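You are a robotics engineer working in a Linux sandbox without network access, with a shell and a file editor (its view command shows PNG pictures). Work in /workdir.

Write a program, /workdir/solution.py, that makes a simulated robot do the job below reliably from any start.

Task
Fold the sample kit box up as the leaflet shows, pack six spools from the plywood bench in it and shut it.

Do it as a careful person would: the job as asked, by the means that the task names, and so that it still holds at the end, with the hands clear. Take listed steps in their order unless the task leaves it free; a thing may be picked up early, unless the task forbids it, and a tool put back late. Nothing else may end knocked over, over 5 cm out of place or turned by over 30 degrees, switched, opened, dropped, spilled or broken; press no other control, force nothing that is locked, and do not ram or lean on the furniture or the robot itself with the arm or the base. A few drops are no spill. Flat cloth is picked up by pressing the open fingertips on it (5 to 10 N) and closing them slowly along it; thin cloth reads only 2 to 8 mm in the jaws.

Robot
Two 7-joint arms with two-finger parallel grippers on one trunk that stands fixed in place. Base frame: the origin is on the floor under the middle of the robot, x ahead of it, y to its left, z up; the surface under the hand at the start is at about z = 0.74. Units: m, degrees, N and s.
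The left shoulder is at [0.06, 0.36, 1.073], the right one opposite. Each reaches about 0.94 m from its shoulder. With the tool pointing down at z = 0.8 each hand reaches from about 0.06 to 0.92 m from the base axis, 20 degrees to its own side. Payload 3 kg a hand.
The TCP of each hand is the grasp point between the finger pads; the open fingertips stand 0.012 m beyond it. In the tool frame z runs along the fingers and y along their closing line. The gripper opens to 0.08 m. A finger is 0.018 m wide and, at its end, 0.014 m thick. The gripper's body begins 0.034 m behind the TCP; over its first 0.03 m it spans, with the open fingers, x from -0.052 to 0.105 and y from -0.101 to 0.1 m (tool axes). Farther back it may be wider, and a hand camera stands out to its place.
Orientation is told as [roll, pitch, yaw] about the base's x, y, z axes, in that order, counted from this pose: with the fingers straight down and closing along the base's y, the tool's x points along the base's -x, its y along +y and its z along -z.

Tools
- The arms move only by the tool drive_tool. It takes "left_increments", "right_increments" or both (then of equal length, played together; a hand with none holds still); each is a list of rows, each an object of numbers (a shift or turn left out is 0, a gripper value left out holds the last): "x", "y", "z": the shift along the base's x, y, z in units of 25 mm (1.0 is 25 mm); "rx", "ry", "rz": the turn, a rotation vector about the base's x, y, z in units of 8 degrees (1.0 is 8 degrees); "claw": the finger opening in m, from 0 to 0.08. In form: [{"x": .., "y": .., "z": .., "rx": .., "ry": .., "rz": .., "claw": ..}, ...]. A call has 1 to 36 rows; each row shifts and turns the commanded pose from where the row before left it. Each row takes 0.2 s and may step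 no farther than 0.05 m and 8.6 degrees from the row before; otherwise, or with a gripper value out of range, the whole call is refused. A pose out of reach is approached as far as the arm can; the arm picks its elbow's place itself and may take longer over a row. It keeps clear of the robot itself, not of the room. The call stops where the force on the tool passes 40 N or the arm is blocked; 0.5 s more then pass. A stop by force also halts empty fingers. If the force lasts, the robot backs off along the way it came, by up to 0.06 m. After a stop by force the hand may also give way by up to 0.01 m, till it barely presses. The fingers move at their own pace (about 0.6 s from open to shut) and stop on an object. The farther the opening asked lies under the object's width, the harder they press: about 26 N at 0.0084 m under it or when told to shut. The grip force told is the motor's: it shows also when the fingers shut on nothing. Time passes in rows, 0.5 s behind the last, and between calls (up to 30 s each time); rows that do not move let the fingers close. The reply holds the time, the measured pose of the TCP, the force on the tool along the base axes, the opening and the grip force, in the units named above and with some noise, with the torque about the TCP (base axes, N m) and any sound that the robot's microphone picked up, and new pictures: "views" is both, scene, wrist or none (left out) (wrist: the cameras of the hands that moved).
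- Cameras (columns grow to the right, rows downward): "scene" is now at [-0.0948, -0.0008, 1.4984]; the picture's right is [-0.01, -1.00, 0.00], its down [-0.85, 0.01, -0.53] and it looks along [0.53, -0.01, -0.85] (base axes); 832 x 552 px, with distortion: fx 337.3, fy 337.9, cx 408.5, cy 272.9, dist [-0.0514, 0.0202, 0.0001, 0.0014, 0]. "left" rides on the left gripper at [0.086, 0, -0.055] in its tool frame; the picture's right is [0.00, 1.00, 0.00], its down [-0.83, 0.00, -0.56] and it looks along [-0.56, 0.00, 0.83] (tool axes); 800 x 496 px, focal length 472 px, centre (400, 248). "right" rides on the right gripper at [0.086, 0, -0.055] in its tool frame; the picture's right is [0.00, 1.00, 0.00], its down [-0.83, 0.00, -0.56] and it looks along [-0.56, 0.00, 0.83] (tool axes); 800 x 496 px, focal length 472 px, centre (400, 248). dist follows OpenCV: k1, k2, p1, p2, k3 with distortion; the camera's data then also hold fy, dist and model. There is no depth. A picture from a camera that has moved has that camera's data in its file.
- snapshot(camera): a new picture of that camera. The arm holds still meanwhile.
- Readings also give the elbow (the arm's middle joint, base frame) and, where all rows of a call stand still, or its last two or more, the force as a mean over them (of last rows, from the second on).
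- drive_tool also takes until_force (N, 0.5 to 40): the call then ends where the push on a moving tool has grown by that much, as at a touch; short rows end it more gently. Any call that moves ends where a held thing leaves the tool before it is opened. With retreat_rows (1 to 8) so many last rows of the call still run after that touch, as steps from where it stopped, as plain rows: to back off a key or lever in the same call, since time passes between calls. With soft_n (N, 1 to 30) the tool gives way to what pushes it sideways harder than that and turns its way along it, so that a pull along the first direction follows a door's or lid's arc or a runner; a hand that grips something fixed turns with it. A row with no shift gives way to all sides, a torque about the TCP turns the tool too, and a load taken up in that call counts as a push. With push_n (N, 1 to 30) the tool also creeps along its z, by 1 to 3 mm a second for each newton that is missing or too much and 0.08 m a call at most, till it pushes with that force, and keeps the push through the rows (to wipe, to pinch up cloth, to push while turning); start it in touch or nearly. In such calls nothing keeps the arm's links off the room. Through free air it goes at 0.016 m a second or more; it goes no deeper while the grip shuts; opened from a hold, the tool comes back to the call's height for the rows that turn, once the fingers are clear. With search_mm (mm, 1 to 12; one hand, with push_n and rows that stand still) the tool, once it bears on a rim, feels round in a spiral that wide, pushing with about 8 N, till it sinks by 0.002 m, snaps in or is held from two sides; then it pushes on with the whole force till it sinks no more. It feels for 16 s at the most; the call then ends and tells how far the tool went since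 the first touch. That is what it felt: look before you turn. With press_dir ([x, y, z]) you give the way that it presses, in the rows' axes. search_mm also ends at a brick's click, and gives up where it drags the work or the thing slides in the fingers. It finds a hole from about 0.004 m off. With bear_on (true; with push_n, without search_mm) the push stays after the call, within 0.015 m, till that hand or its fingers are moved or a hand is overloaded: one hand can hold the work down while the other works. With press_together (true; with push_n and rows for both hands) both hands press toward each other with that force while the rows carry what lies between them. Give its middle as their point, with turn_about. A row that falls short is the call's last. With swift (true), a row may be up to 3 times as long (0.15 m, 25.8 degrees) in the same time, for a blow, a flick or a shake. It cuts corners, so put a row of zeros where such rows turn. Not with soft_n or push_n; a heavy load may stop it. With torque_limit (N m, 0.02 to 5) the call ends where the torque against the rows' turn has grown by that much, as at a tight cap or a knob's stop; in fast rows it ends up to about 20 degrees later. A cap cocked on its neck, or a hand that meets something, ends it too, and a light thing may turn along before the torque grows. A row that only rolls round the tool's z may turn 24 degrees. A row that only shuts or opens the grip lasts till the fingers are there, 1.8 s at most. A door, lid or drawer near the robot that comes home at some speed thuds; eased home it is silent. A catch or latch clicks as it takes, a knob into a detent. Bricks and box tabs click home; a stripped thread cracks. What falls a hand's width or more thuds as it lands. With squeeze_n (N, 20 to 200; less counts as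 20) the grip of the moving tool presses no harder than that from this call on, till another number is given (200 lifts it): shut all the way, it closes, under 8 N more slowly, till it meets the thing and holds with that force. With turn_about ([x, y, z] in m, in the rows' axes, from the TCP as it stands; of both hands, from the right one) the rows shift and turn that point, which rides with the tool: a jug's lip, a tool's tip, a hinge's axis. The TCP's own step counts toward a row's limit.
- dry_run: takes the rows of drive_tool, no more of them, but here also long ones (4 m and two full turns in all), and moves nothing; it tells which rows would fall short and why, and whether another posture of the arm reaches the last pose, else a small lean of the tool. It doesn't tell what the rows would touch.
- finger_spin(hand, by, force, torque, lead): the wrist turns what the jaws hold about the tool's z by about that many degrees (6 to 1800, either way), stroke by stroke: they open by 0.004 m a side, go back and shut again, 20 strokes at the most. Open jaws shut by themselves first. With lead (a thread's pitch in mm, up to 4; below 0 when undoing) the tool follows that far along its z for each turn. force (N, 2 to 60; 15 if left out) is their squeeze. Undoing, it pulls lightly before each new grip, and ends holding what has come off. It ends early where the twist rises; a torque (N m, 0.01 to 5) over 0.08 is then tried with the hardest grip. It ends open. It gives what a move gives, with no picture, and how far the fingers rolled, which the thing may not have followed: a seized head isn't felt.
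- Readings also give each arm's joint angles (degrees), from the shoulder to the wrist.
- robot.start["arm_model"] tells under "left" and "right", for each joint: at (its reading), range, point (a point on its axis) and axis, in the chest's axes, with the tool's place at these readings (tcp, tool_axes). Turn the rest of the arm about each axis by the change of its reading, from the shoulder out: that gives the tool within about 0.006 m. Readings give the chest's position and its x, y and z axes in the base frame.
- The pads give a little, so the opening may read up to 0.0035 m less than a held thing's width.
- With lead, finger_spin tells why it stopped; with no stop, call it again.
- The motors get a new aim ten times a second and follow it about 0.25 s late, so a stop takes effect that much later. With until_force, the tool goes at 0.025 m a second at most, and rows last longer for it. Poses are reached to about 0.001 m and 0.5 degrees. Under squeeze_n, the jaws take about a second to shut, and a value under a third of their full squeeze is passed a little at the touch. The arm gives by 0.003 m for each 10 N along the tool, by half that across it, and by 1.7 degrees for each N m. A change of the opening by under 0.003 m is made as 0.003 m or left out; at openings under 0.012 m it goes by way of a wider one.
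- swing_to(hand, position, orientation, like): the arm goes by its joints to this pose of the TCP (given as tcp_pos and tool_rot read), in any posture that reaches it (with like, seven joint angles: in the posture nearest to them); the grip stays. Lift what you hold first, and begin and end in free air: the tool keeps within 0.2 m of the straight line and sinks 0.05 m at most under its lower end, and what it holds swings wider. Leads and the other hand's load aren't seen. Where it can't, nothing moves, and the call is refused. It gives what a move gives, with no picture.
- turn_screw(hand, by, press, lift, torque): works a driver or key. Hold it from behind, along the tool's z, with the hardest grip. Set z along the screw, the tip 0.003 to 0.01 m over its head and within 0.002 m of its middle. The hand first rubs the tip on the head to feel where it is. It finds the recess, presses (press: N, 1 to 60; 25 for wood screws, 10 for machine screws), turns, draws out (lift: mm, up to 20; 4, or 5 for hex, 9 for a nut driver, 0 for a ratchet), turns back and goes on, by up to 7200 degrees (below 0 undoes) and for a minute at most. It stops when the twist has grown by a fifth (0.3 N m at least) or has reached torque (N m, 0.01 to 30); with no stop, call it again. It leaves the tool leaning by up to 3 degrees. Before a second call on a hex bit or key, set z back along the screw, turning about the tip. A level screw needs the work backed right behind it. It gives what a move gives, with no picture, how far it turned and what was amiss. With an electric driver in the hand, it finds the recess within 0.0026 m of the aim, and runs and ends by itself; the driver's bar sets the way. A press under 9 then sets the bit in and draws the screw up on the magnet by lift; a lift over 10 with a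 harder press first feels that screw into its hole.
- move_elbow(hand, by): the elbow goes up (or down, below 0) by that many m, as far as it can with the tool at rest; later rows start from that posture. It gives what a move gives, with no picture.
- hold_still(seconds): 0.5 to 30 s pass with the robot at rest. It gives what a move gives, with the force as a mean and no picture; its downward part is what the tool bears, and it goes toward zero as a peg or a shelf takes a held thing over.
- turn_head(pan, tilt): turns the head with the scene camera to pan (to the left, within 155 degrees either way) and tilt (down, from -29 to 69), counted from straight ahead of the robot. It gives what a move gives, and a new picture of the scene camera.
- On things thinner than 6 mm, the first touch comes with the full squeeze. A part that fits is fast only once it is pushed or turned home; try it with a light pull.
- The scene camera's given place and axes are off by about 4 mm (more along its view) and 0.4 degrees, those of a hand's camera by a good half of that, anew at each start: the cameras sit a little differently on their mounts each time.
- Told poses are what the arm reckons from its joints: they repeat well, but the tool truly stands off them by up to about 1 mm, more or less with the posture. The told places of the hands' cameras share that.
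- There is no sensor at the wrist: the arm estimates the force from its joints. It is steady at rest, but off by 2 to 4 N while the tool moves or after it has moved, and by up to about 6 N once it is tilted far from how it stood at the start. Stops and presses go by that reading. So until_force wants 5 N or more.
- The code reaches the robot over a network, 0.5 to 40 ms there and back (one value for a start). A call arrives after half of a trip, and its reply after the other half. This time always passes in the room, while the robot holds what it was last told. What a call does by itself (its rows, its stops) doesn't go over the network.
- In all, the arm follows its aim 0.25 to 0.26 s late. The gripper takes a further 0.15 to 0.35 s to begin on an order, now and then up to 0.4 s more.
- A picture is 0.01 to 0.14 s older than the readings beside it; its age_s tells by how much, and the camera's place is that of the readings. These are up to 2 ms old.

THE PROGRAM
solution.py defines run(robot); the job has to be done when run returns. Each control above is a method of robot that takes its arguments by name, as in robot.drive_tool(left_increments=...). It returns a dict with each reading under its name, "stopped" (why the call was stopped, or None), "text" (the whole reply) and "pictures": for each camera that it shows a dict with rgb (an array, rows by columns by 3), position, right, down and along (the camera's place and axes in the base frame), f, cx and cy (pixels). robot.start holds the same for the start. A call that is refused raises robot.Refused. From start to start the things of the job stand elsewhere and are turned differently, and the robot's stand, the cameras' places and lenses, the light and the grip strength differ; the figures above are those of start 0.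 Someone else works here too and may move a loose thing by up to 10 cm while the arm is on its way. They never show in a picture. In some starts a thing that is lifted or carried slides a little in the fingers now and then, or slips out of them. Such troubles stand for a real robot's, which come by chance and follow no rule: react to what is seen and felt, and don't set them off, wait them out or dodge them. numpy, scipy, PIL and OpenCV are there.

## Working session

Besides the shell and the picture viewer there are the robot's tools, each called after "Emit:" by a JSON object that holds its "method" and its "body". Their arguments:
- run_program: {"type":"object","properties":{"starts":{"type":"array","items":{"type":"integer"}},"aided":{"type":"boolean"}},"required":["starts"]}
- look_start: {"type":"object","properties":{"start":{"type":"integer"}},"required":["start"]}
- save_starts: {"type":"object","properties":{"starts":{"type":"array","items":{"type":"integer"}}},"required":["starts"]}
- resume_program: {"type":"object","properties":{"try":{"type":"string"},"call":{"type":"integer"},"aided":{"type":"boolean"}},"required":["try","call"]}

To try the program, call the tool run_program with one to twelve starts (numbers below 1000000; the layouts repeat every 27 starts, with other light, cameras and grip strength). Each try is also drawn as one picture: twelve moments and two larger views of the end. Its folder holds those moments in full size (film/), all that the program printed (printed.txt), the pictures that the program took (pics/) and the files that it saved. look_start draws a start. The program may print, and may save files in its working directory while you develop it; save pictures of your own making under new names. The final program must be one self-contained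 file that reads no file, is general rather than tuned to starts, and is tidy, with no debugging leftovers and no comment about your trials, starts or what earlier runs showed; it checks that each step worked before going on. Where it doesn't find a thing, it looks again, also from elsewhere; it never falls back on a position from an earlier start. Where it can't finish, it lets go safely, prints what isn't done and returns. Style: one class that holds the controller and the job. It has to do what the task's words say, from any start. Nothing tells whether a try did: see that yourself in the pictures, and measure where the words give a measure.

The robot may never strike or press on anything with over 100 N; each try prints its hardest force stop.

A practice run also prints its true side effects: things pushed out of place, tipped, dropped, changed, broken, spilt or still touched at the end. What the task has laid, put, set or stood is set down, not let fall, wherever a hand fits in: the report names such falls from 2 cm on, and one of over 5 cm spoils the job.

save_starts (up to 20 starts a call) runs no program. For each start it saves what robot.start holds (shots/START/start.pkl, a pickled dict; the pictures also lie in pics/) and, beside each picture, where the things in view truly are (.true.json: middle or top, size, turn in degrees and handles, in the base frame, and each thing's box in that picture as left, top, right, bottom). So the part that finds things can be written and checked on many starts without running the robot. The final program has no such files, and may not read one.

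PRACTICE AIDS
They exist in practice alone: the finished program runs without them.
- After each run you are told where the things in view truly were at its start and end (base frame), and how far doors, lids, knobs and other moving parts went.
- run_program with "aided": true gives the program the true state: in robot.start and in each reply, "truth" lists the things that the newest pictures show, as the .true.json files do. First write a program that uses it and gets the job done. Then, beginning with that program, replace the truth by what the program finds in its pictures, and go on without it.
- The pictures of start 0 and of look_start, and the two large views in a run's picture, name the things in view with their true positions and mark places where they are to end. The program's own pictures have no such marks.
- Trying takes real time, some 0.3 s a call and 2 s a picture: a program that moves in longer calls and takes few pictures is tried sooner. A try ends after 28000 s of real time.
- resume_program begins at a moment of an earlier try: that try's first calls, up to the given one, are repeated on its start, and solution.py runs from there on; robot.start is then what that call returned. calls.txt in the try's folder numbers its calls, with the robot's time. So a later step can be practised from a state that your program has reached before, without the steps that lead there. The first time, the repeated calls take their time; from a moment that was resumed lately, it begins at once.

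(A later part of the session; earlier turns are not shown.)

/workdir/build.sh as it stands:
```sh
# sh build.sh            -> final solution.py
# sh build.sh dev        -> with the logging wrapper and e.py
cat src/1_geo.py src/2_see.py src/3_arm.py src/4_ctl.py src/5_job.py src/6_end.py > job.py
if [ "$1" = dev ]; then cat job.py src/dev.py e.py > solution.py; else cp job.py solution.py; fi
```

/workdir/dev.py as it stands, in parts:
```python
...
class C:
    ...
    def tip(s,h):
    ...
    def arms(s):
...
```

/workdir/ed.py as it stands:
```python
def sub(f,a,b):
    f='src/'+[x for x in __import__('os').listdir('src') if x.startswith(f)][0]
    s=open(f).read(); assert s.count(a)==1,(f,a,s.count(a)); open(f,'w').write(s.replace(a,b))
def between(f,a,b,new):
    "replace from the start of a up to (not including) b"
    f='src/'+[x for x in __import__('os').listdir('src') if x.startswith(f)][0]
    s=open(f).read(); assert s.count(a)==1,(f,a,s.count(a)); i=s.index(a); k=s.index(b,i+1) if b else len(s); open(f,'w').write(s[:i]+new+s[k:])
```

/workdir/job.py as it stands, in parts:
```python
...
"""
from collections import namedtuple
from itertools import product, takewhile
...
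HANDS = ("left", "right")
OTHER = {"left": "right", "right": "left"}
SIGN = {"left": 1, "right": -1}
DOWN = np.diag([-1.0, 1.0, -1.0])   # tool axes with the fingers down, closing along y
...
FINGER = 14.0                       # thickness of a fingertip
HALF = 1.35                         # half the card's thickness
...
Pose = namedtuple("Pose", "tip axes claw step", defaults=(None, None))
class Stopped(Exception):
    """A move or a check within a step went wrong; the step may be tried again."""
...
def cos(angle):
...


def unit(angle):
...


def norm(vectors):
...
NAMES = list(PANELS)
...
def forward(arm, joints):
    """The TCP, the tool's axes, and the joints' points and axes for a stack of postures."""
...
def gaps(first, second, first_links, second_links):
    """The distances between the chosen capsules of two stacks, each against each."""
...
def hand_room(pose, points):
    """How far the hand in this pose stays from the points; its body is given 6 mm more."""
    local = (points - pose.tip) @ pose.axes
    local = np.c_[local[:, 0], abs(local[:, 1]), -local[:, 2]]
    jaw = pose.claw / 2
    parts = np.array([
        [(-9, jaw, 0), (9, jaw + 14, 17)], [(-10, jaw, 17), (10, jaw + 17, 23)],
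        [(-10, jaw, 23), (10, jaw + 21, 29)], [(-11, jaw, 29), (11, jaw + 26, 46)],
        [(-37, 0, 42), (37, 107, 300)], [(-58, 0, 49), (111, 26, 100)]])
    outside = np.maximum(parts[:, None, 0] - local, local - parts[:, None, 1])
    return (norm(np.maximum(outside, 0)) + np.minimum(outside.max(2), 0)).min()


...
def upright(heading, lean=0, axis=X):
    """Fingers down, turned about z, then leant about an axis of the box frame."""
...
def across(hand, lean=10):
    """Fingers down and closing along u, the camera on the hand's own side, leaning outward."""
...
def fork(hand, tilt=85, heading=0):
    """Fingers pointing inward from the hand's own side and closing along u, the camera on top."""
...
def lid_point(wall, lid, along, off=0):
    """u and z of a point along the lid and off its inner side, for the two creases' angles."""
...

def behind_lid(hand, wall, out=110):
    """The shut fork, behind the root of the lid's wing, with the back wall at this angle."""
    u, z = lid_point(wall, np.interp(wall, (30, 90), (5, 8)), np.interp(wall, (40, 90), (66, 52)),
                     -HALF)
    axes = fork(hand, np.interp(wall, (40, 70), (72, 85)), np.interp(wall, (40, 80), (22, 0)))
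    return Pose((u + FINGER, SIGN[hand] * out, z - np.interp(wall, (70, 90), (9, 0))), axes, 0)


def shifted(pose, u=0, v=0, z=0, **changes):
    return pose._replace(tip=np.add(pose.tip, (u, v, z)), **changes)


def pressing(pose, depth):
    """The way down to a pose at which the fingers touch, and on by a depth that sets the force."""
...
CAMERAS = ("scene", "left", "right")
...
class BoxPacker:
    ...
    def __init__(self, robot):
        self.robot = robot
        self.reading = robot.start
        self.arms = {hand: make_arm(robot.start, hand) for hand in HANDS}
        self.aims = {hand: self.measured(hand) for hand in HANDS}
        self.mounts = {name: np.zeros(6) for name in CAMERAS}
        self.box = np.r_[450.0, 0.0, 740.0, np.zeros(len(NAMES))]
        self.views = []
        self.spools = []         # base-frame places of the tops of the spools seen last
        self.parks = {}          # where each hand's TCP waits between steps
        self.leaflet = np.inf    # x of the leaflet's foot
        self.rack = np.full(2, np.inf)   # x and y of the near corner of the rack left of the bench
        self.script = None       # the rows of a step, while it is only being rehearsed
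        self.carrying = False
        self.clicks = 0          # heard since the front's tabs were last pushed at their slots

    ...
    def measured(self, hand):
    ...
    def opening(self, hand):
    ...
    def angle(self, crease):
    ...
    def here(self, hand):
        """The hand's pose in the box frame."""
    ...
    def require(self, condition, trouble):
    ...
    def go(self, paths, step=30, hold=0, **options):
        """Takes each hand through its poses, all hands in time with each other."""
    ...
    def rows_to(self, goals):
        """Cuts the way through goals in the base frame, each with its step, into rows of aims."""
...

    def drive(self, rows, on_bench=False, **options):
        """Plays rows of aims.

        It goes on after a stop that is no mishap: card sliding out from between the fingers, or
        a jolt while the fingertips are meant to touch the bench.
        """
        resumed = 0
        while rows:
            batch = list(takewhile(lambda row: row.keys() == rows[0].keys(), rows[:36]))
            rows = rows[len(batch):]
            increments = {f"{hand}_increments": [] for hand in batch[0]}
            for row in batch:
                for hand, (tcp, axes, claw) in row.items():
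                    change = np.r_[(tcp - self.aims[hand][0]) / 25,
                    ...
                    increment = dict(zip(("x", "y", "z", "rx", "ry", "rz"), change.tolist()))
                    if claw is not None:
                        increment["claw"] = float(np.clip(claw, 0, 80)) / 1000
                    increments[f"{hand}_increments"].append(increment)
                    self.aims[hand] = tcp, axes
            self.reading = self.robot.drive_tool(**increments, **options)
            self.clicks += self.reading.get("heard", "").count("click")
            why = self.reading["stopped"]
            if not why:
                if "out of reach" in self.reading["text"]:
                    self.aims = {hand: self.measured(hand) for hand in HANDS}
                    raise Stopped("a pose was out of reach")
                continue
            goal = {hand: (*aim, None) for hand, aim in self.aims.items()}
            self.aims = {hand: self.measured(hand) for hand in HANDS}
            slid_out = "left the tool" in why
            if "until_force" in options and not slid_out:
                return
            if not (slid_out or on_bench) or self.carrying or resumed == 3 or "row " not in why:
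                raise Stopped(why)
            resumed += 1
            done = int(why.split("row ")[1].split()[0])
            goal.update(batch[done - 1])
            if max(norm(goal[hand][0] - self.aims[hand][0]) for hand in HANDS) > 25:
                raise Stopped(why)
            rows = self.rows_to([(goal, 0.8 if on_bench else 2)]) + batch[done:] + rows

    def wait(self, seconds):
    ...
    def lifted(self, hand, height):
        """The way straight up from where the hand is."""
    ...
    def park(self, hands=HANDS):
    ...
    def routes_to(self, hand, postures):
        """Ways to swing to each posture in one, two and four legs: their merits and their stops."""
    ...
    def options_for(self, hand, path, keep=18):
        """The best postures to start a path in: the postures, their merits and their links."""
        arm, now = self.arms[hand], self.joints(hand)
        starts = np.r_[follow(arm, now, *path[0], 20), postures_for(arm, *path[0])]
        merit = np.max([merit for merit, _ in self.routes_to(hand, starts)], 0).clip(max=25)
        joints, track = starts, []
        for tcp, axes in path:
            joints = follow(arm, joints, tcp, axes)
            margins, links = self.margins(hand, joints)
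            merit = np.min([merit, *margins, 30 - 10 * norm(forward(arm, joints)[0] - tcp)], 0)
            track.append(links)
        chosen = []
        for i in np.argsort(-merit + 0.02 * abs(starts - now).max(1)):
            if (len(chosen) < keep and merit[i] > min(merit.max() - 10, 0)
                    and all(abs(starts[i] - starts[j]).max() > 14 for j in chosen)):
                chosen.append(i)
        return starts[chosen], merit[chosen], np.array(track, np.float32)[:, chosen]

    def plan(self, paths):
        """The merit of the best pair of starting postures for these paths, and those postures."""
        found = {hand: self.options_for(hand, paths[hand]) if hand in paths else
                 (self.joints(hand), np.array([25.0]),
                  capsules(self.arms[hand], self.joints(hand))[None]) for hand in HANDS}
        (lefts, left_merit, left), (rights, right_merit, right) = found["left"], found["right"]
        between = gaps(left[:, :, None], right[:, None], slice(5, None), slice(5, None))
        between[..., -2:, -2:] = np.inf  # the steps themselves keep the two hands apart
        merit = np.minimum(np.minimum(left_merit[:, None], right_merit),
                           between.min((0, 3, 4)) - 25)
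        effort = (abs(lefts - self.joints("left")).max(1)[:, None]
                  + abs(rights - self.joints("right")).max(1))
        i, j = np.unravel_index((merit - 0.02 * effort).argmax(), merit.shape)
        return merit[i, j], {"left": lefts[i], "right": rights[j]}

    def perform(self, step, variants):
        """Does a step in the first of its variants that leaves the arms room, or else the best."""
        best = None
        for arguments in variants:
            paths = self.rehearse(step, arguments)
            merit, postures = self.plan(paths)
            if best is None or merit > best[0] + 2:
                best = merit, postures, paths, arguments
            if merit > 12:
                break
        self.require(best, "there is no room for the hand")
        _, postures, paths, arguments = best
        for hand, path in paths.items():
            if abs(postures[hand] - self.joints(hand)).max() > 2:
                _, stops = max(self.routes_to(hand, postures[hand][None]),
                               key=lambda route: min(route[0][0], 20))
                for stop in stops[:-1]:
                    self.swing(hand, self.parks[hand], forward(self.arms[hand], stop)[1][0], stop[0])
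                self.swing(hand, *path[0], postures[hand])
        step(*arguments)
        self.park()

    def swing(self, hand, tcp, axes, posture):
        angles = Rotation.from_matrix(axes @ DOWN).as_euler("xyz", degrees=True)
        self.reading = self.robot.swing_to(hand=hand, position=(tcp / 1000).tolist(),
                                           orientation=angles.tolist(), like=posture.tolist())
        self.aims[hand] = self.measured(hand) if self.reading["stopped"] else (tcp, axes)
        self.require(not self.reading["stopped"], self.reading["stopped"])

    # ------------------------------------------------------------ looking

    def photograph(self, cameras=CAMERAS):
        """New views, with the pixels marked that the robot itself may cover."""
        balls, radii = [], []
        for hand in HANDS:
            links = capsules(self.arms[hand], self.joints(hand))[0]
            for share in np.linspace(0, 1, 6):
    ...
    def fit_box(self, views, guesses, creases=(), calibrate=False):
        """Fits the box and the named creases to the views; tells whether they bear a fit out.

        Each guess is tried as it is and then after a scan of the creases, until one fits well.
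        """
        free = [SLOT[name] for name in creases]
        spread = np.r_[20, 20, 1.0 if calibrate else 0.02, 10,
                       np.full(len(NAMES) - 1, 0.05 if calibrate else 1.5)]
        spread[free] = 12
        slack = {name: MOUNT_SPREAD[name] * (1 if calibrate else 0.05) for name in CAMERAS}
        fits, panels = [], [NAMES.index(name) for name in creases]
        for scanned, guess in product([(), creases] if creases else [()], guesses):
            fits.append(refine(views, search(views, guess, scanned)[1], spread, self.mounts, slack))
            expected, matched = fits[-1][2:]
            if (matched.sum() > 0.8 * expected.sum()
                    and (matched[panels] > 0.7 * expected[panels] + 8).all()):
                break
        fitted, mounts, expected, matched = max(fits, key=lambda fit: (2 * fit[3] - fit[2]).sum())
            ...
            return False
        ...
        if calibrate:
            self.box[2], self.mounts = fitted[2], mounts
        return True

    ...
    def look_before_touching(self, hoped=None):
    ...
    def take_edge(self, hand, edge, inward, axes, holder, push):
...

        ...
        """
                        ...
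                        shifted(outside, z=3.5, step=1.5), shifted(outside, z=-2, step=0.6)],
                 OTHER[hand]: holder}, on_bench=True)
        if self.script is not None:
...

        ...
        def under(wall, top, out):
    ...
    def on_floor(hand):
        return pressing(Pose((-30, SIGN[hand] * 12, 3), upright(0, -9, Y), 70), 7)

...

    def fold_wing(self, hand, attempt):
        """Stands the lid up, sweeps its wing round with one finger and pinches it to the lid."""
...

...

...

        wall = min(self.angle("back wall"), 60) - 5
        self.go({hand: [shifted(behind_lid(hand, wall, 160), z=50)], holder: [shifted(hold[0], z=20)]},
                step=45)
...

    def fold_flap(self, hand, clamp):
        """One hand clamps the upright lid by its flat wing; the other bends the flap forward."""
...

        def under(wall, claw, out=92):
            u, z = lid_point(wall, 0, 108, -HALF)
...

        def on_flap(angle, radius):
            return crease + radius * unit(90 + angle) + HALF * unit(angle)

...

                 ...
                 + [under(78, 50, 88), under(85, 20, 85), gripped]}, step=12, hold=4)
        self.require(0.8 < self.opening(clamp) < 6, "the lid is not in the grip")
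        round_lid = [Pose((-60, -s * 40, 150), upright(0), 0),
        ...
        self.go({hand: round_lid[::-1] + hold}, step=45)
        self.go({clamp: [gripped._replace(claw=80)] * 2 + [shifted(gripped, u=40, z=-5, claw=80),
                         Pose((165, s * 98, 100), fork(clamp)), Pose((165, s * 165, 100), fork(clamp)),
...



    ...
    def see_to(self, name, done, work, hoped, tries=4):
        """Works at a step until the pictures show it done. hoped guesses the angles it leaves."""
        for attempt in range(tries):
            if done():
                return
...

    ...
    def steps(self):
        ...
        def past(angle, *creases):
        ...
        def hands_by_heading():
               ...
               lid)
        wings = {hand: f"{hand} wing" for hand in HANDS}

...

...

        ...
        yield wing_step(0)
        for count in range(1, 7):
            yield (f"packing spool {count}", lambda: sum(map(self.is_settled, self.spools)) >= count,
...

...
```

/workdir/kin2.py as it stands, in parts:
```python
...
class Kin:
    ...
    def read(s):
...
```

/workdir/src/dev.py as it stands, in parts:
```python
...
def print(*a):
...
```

```bash
cd /workdir && cp -r src tmp/src_053 && cat > tmp/p.py <<'E'
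from ed import *
# ---- arm helpers
between('3','def behind_lid(','def shifted(','''def behind_lid(hand, wall, out=105, claw=0):
    """The fork with both fingers behind the lid's wing, for this angle of the back wall."""
    u, z = lid_point(wall, np.interp(wall, (30, 90), (5, 8)), np.interp(wall, (30, 90), (78, 52)),
                     -HALF)
    axes = fork(hand, np.interp(wall, (40, 70), (72, 85)), np.interp(wall, (40, 80), (22, 0)))
    corner = (u, SIGN[hand] * out, z - np.interp(wall, (70, 90), (9, 0)))
    return Pose(corner - SIGN[hand] * (FINGER + claw / 2) * axes[:, 1], axes, claw)


def astride_lid(hand, wall, out, claw=80):
    """The open fork with its rear finger behind the lid, for this angle of the back wall."""
    u, z = lid_point(wall, 0, 108, -HALF)
    return Pose((u - claw / 2, SIGN[hand] * out, z - np.interp(wall, (70, 86), (9, 0))),
                fork(hand), claw)


''')
sub('3','''[(-37, 0, 42), (37, 107, 300)], [(-58, 0, 49), (111, 26, 100)]])''','''[(-37, 0, 42), (37, 107, 300)], [(-58, 0, 49), (111, 26, 300)]])''')
# ---- wing and flap
between('5','    def fold_wing(','    def fold_flap(','''    def let_lid_back(self, hand, rest, out):
        """Opens the fork on the upright lid by degrees, eases the lid back and draws the fork out."""
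        pose = self.here(hand)
        self.go({hand: [pose._replace(claw=claw) for claw in range(16, 81, 8)]
                 + [astride_lid(hand, wall, out) for wall in np.linspace(70, rest - 4, 4)]}, step=12)
        outside = astride_lid(hand, rest - 4, 165)
        self.go({hand: [outside, shifted(outside, z=50)]})
        self.go({OTHER[hand]: self.lifted(OTHER[hand], 90)})

    def fold_wing(self, hand, slant, attempt):
        """Stands the lid up, sweeps its wing round with one finger and pinches it to the lid.

        The fork slants forward by up to slant, so that the wing's edge rides on the fingertip.
        """
        s, holder = SIGN[hand], OTHER[hand]
        hold = self.on_floor(holder)
        wing, rest = max(self.angle(f"{hand} wing"), 0), min(self.angle("back wall"), 60)

        def at(corner, heading, claw):
            ahead, out = corner - unit(heading) * claw / 2
            return Pose((71.5 - ahead, s * (89.6 + out), 96.5), fork(hand, 85, -heading), claw)

        def sweeping(angle):
            along = unit(90 - angle)
            corner = (np.interp(angle, (70, 120), (15 + 0.15 * slant, 23)) * along
                      + HALF * unit(180 - angle) + FINGER * (along - unit(slant)) * (angle < 90 - slant))
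            give = (np.interp(angle, (0, 12, 60, 90, 145), (7, 11, 10, 6, 0)),
                    -np.interp(angle, (30, 70, 110, 145), (0, 6, 6, 1)))
            return at(corner + give, np.interp(angle, (90 - slant, 125), (slant, 0)),
                      np.interp(angle, (110, 120, 130, 145), (30, 28, 22, 15.5)))

        if wing < 60:
            way = [behind_lid(hand, rest - 11, 160, 30)]
            way += [behind_lid(hand, wall, 89.6 + 20 * cos(wing), 30)
                    for wall in np.linspace(rest - 11, 90, 9)]
        else:
            way = [astride_lid(hand, rest - 4, 160)]
            way += [astride_lid(hand, wall, 78) for wall in np.linspace(rest - 4, 75, 6)]
            way += [at((0, -8) + claw * unit(slant), slant, claw) for claw in (80, 70, 60, 50, 40)]
        self.go({hand: [shifted(way[0], z=50)], holder: [shifted(hold[0], z=20)]}, step=45)
        self.look_before_touching()
        self.go({hand: way[:1], holder: hold})
        self.go({hand: way[1:]}, step=12)
        self.go({hand: [sweeping(angle) for angle in np.linspace(min(wing, 70), 145, 15)]}, step=4)
        self.go({hand: [sweeping(145)._replace(claw=7 - attempt)]}, hold=3)
        self.wait(4)
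        self.let_lid_back(hand, rest, 72)

''')
between('5','''        def under(wall, claw, out=92):''','''        def on_flap(''','')
between('5','''        wall = min(self.angle("back wall"), 60) - 5
        self.go({clamp''','''        self.require(0.8 < self.opening(clamp)''','''        rest = min(self.angle("back wall"), 60)
        outside = astride_lid(clamp, rest - 5, 160)
        self.go({clamp: [shifted(outside, z=30)], hand: [shifted(hold[0], z=20)]}, step=45)
        self.look_before_touching()
        self.go({clamp: [outside], hand: hold})
        self.go({clamp: [astride_lid(clamp, wall, 92) for wall in np.linspace(rest - 5, 70, 5)]
                 + [astride_lid(clamp, 78, 88, 50), astride_lid(clamp, 85, 85, 20),
                    Pose((79, s * 85, 151), fork(clamp), 0)]}, step=12, hold=4)
''')
between('5','''        self.go({clamp: [gripped._replace(claw=80)]''',None,'''        self.let_lid_back(clamp, rest, 88)

''')
sub('5','pressing(Pose((-30, SIGN[hand] * 12, 3), upright(0, -9, Y), 70), 7)','pressing(Pose((-30, SIGN[hand] * 12, 4), upright(0, -9, Y), 70), 8)')
# ---- bench height
sub('5','''        self.park()
        self.views = self.photograph()
        self.mounts = {name: np.zeros(6) for name in CAMERAS}
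        self.require(self.fit_box(views + self.views, [self.box], calibrate=True),
                     "the box was not seen well")
''','''        self.park()
        self.views = self.photograph()
        self.perform(self.feel_height, [(hand,) for hand in HANDS])
        self.mounts = {name: np.zeros(6) for name in CAMERAS}
        self.require(self.fit_box(views + self.views, [self.box], calibrate=True),
                     "the box was not seen well")

    def feel_height(self, hand):
        """Touches the flat blank, which tells the bench's height better than the pictures do."""
        card = Pose((0, SIGN[hand] * 50, 2 * HALF), across(hand, 0), 0)
        self.go({hand: [shifted(card, z=60), shifted(card, z=8, step=20)]}, step=45)
        self.go({hand: [shifted(card, z=-8)]}, step=0.8, until_force=7)
        if self.script is None:
            self.box[2] += self.here(hand).tip[2] - 2 * HALF
        self.go({hand: self.lifted(hand, 70)})
''')
sub('4','''        spread = np.r_[20, 20, 1.0 if calibrate else 0.02, 10,
                       np.full(len(NAMES) - 1, 0.05 if calibrate else 1.5)]''','''        spread = np.r_[20, 20, 0.02, 10, np.full(len(NAMES) - 1, 0.05 if calibrate else 1.5)]''')
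sub('4','''            self.box[2], self.mounts = fitted[2], mounts''','''            self.mounts = mounts''')
# ---- reach notes, resuming, shunned postures
between('4','''            if not why:
                if "out of reach"''','''            goal = {hand: (*aim''','''            if not why:
                self.heed_shortfalls()
                continue
''')
sub('4','''            if not (slid_out or on_bench) or self.carrying or resumed == 3 or "row " not in why:
                raise Stopped(why)
            resumed += 1
            done = int(why.split("row ")[1].split()[0])
            goal.update(batch[done - 1])
            if max(norm(goal[hand][0] - self.aims[hand][0]) for hand in HANDS) > 25:
                raise Stopped(why)
            rows = self.rows_to([(goal, 0.8 if on_bench else 2)]) + batch[done:] + rows
''','''            idle = {hand: goal[hand] for hand in HANDS if hand not in batch[0]}
            jolted = jolts or any(f"({hand} hand)" in why for hand in idle)
            if not (slid_out or jolted) or self.carrying or resumed == 4 or "row " not in why:
                raise Stopped(why)
            resumed += 1
            done = int(why.split("row ")[1].split()[0])
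            goal.update(batch[done - 1])
            if max(norm(goal[hand][0] - self.aims[hand][0]) for hand in HANDS) > 25:
                raise Stopped(why)
            back = [(idle, 2.5)] * bool(idle) + [(batch[done - 1], 0.8 if jolts else 2)]
            rows = self.rows_to(back) + batch[done:] + rows

    def heed_shortfalls(self):
        """Notes where a hand has fallen short of its rows; more than a little ends the step."""
        for line in self.reading["text"].splitlines():
            if "hand out of reach" in line:
                hand = line.split()[0]
                self.aims[hand] = self.measured(hand)
                misses = re.findall(r"short by ([\\d.]+) m and ([\\d.]+) deg", line)
                if not misses or (np.array(misses, float) > (0.008, 3)).any():
                    self.shunned[hand].append(self.postures[hand])
                    raise Stopped("a pose was out of reach")
''')
sub('4','''    def drive(self, rows, on_bench=False, **options):
        """Plays rows of aims.

        It goes on after a stop that is no mishap: card sliding out from between the fingers, or
        a jolt while the fingertips are meant to touch the bench.
        """''','''    def drive(self, rows, jolts=False, **options):
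        """Plays rows of aims.

        It goes on after a stop that is no mishap: card sliding out from between the fingers, a
        jolt on the hand that holds the box down or, with jolts, on one that is meant to touch.
        """''')
s=open('src/5_job.py').read().replace('on_bench=True','jolts=True'); open('src/5_job.py','w').write(s)
sub('1','from collections import namedtuple','import re\nfrom collections import namedtuple')
sub('4','''        self.leaflet = np.inf ''','''        self.postures = {hand: self.joints(hand)[0] for hand in HANDS}   # chosen last for a step
        self.shunned = {hand: [] for hand in HANDS}   # postures that have failed in this step
        self.leaflet = np.inf ''')
sub('4','''        joints, track = starts, []
''','''        for posture in self.shunned[hand]:
            merit -= 40 * (abs(starts - posture).max(1) < 20)
        joints, track = starts, []
''')
sub('4','''        between = gaps(left[:, :, None], right[:, None], slice(5, None), slice(5, None))''','''        between = gaps(left[:, :, None], right[:, None], slice(4, None), slice(4, None))''')
sub('4','''        _, postures, paths, arguments = best
        for hand, path in paths.items():
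            if abs(postures[hand] - self.joints(hand)).max() > 2:
                _, stops = max(self.routes_to(hand, postures[hand][None]),
                               key=lambda route: min(route[0][0], 20))
                for stop in stops[:-1]:
                    self.swing(hand, self.parks[hand], forward(self.arms[hand], stop)[1][0], stop[0])
                self.swing(hand, *path[0], postures[hand])
        step(*arguments)
        self.park()

    def swing(self, hand, tcp, axes, posture):
        angles = Rotation.from_matrix(axes @ DOWN).as_euler("xyz", degrees=True)
        self.reading = self.robot.swing_to(hand=hand, position=(tcp / 1000).tolist(),
                                           orientation=angles.tolist(), like=posture.tolist())
''','''        _, self.postures, paths, arguments = best
        for hand, path in paths.items():
            posture = self.postures[hand]
            if abs(posture - self.joints(hand)).max() > 2:
                _, stops = max(self.routes_to(hand, posture[None]),
                               key=lambda route: min(route[0][0], 20))
                for stop in stops[:-1]:
                    self.swing(hand, self.parks[hand], forward(self.arms[hand], stop)[1][0], stop[0])
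                self.swing(hand, *path[0], posture)
        step(*arguments)
        self.park()

    def swing(self, hand, tcp, axes, posture):
        angles = Rotation.from_matrix(axes @ DOWN).as_euler("xyz", degrees=True)
        try:
            self.reading = self.robot.swing_to(hand=hand, position=(tcp / 1000).tolist(),
                                               orientation=angles.tolist(), like=posture.tolist())
        except self.robot.Refused as trouble:
            self.shunned[hand].append(self.postures[hand])
            raise Stopped(trouble) from trouble
''')
# ---- order
between('6','''        wings = {hand: f"{hand} wing" for hand in HANDS}''','''        for count in range(1, 7):''','''        first, second = hands_by_heading()

        def wing_step(hand):
            return (f"folding the lid's {hand} wing", past(80, f"{hand} wing"),
                    lambda n: self.perform(self.fold_wing, [(hand, slant, n) for slant in (40, 30, 20)]),
                    {**lid, f"{hand} wing": 88})

        yield wing_step(first)
        yield ("folding the flap", past(48, "flap"),
               lambda n: self.perform(self.fold_flap, [(first, second)]), {**lid, "flap": 60})
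        yield wing_step(second)
''')
sub('6','''        for attempt in range(tries):
            if done():''','''        self.shunned = {hand: [] for hand in HANDS}
        for attempt in range(tries):
            if done():''')
E
PYTHONPATH=.:$PYTHONPATH python3 tmp/p.py && sh build.sh dev && cat > tmp/q.py <<'E'
from job import *
np.set_printoptions(suppress=True,precision=1)
for h in HANDS:
    print(fork(h)[:,1], behind_lid(h,90,110,30).tip, behind_lid(h,33,110,30).tip)
E
PYTHONPATH=.:$PYTHONPATH python3 tmp/q.py; grep -h "out of reach" runs/0*/log.txt runs/0*/printed.txt 2>/dev/null | grep -o "[a-z]* hand out of reach.*" | cut -c1-260 | awk 'NR%7==1' | head -8
```

```text
[-1.  0. -0.] [ 94.6 110.   96.2] [195.8 120.9  62.2]
[1. 0. 0.] [  94.6 -110.    96.2] [ 195.8 -120.9   62.2]
left hand out of reach, approached as far as the arm can: row 12 (row 12: joint 4 at its end (1 is at the shoulder); short by 0.009 m and 0.0 degrees) 
right hand out of reach, approached as far as the arm can: row 9 (row 9: the arm would meet the other arm; short by 0.007 m and 0.0 degrees) 
left hand out of reach, approached as far as the arm can: row 21 (row 21: the arm would meet the other arm; short by 0.006 m and 0.0 degrees)
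```

```bash
cd /workdir && ls && wc -l src/*.py && cat src/1_geo.py
```

```text
arm.py
build.sh
dev.py
dv.py
e.py
ed.py
f.sh
flow.py
g.sh
job.py
k1.py
k2.py
k3.py
k4.py
k5.py
kin.py
kin2.py
kk.sh
lg.sh
lib.py
lid.py
lw.sh
m2.py
mk.sh
mont.py
old_front.py
old_lid.py
old_lid2.py
ov.py
p1.py
p2.py
p3.py
p4.py
pics
rp.py
runs
shots
sim.py
solution.py
src
start0
steps.py
t1.py
t2.py
t3.py
t4.py
t5.py
tab.py
tmp
tt.py
x0.py
x1.py
  160 src/1_geo.py
  253 src/2_see.py
  169 src/3_arm.py
  398 src/4_ctl.py
  395 src/5_job.py
  295 src/6_end.py
   99 src/dev.py
 1769 total
"""Folds the sample kit box as its leaflet shows, packs six spools in it and shuts it.

Lengths are in mm and angles in degrees. Moves are given in the box frame: its origin lies on
the bench under the middle of the box's floor, u runs toward the lid, v to the left and z up.
The box's place and the angle of every crease are measured by fitting a hinged model of the
blank to the camera pictures. Folded card springs back, so each crease is bent past its goal.
"""
import re
from collections import namedtuple
from itertools import product, takewhile

import cv2
import numpy as np
from scipy.spatial.transform import Rotation

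X, Y, Z = np.eye(3)
HANDS = ("left", "right")
OTHER = {"left": "right", "right": "left"}
SIGN = {"left": 1, "right": -1}
DOWN = np.diag([-1.0, 1.0, -1.0])   # tool axes with the fingers down, closing along y
TIP = 12.0                          # fingertips beyond the TCP
FINGER = 14.0                       # thickness of a fingertip
HALF = 1.35                         # half the card's thickness
SPOOL_RADIUS, SPOOL_HEIGHT = 22.0, 24.0

# A hand's aim: the point between its fingertips, its axes, its opening, its travel per row.
Pose = namedtuple("Pose", "tip axes claw step", defaults=(None, None))


class Stopped(Exception):
    """A move or a check within a step went wrong; the step may be tried again."""


class Failed(Exception):
    """The job cannot be finished."""


# ---------------------------------------------------------------- geometry

def sin(angle):
    return np.sin(np.radians(angle))


def cos(angle):
    return np.cos(np.radians(angle))


def unit(angle):
    return np.array([cos(angle), sin(angle)])


def norm(vectors):
    return np.linalg.norm(vectors, axis=-1)


def turn(axis, angle):
    """Rotation matrices about unit axes; both arguments may be stacks."""
    skew = np.cross(np.eye(3), np.asarray(axis)[..., None, :])
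    angle = np.asarray(angle, float)[..., None, None]
    return np.eye(3) + sin(angle) * skew + (1 - cos(angle)) * (skew @ skew)


def turn_between(start, end):
    """The rotation vector that takes one set of axes to another."""
    return Rotation.from_matrix(end @ start.T).as_rotvec(degrees=True)


def turned(vector):
    return Rotation.from_rotvec(vector, degrees=True).as_matrix()


# ---------------------------------------------------------------- the blank

def blank_panels():
    """Each panel's parent, a point and the axis of its crease, and its outline when flat."""
    def strip(u0, v0, u1, v1):
        return [(u0, -v0), (u0, v0), (u1, v1), (u1, -v1)]

    panels = {
        "floor": (None, (0, 0), Z, strip(-71.5, 94, 71.5, 94)),
        "front wall": ("floor", (-71.5, 0), Y, strip(-71.5, 94.2, -114.7, 94.2)),
        "wall top": ("front wall", (-114.7, 0), Y, strip(-114.7, 91, -121.2, 91)),
        "inner wall": ("wall top", (-121.2, 0), Y, strip(-121.2, 91, -162.7, 88.5)),
        "back wall": ("floor", (71.5, 0), -Y, strip(71.5, 94.2, 114.7, 94.2)),
        "lid": ("back wall", (114.7, 0), -Y, strip(114.7, 89.6, 247.7, 89.6)),
        "flap": ("lid", (247.7, 0), -Y, strip(247.7, 85.2, 282.7, 73.6)),
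    }
    for hand, s in SIGN.items():
        side = [(-68.3, 94), (68.3, 94), (68.3, 137.4), (-68.3, 137.4)]
        wing = [(120.2, 89.6), (120.7, 96.6), (126.7, 104.6), (138.7, 114.6), (157.7, 125),
                (228.3, 125), (241.7, 89.6)]
        panels[f"{hand} side"] = ("floor", (0, s * 94), s * X, np.multiply(side, (1, s)))
        panels[f"{hand} wing"] = ("lid", (0, s * 89.6), s * X, np.multiply(wing, (1, s)))
        for end, e, far in (("front", -1, 124.7), ("back", 1, 118.3)):
            ear = [(68.3, 97.5), (far, 97.5), (far, 125), (far - 20, 135.5), (68.3, 135.5)]
            panels[f"{hand} {end} ear"] = (f"{hand} side", (e * 68.3, 0), -e * Y,
                                           np.multiply(ear, (e, s)))
    return panels


PANELS = blank_panels()
NAMES = list(PANELS)
PARENTS = [NAMES.index(panel[0]) if panel[0] else -1 for panel in PANELS.values()]
HINGES = np.array([(*panel[1], 0.0) for panel in PANELS.values()])
AXES = np.array([panel[2] for panel in PANELS.values()])
# A box state is x, y, z and then one angle a panel; the floor's angle is the box's heading.
SLOT = {name: 3 + i for i, name in enumerate(NAMES)}


def blank_tables(corners=7, spacing=4.0):
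    """Arrays that describe the panels as convex slabs, and points along their edges."""
    outlines, planes, printed, samples = [], [], [], []
    carried = np.eye(len(NAMES), dtype=bool)
    for i, panel in enumerate(PANELS.values()):
        if i:
            carried[i] |= carried[PARENTS[i]]
        outline = np.c_[np.array(panel[3], float), np.zeros(len(panel[3]))]
        creases = [j for j in range(1, len(NAMES)) if i in (j, PARENTS[j])]
        bounds, teal = [(*Z, HALF), (*-Z, HALF)], [True, True]
        for a, b in zip(outline, np.roll(outline, -1, 0)):
            along = (b - a) / norm(b - a)
            out = np.cross(along, Z)
            out *= np.sign(out @ (a - outline.mean(0)))
            bounds.append((*out, out @ a))
            teal.append(any(norm(np.cross([a, b] - HINGES[j], AXES[j])).max() < 0.1
                            for j in creases))
            count = max(1, int(norm(b - a) / spacing))
            samples += [(*(a + (b - a) * (k + 0.5) / count + face * Z), *along, i)
                        for k in range(count) for face in (HALF, -HALF)]
        spare = corners - len(outline)
        outlines.append(np.r_[outline, outline[[-1] * spare]])
        planes.append(bounds + bounds[-1:] * spare)
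        printed.append(teal + teal[-1:] * spare)
    samples = np.array(samples)
    samples = samples[(samples[:, 0] > -162) | (abs(abs(samples[:, 1]) - 52) > 21)]  # the tabs
    return (np.array(outlines), np.array(planes), np.array(printed), carried,
            samples[:, :3], samples[:, 3:6], samples[:, 6].astype(int))


OUTLINES, PLANES, PRINTED, CARRIED_BY, EDGE_POINTS, EDGE_WAYS, EDGE_PANELS = blank_tables()


def panel_frames(state):
    """For each panel, the rotation and shift from the flat blank to the base frame."""
    turns = turn(AXES, state[3:])
    shifts = HINGES - np.einsum("nij,nj->ni", turns, HINGES)
    shifts[0] = state[:3] + HALF * Z
    for i in range(1, len(NAMES)):
        shifts[i] = shifts[PARENTS[i]] + turns[PARENTS[i]] @ shifts[i]
        turns[i] = turns[PARENTS[i]] @ turns[i]
    return turns, shifts


def edge_points(state, shrink=1.0):
    """Points along the panels' edges in the base frame, or drawn in toward the panels' middles."""
    turns, shifts = panel_frames(state)
    points = shrink * EDGE_POINTS + (1 - shrink) * OUTLINES.mean(1)[EDGE_PANELS]
    return np.einsum("nij,nj->ni", turns[EDGE_PANELS], points) + shifts[EDGE_PANELS]
```

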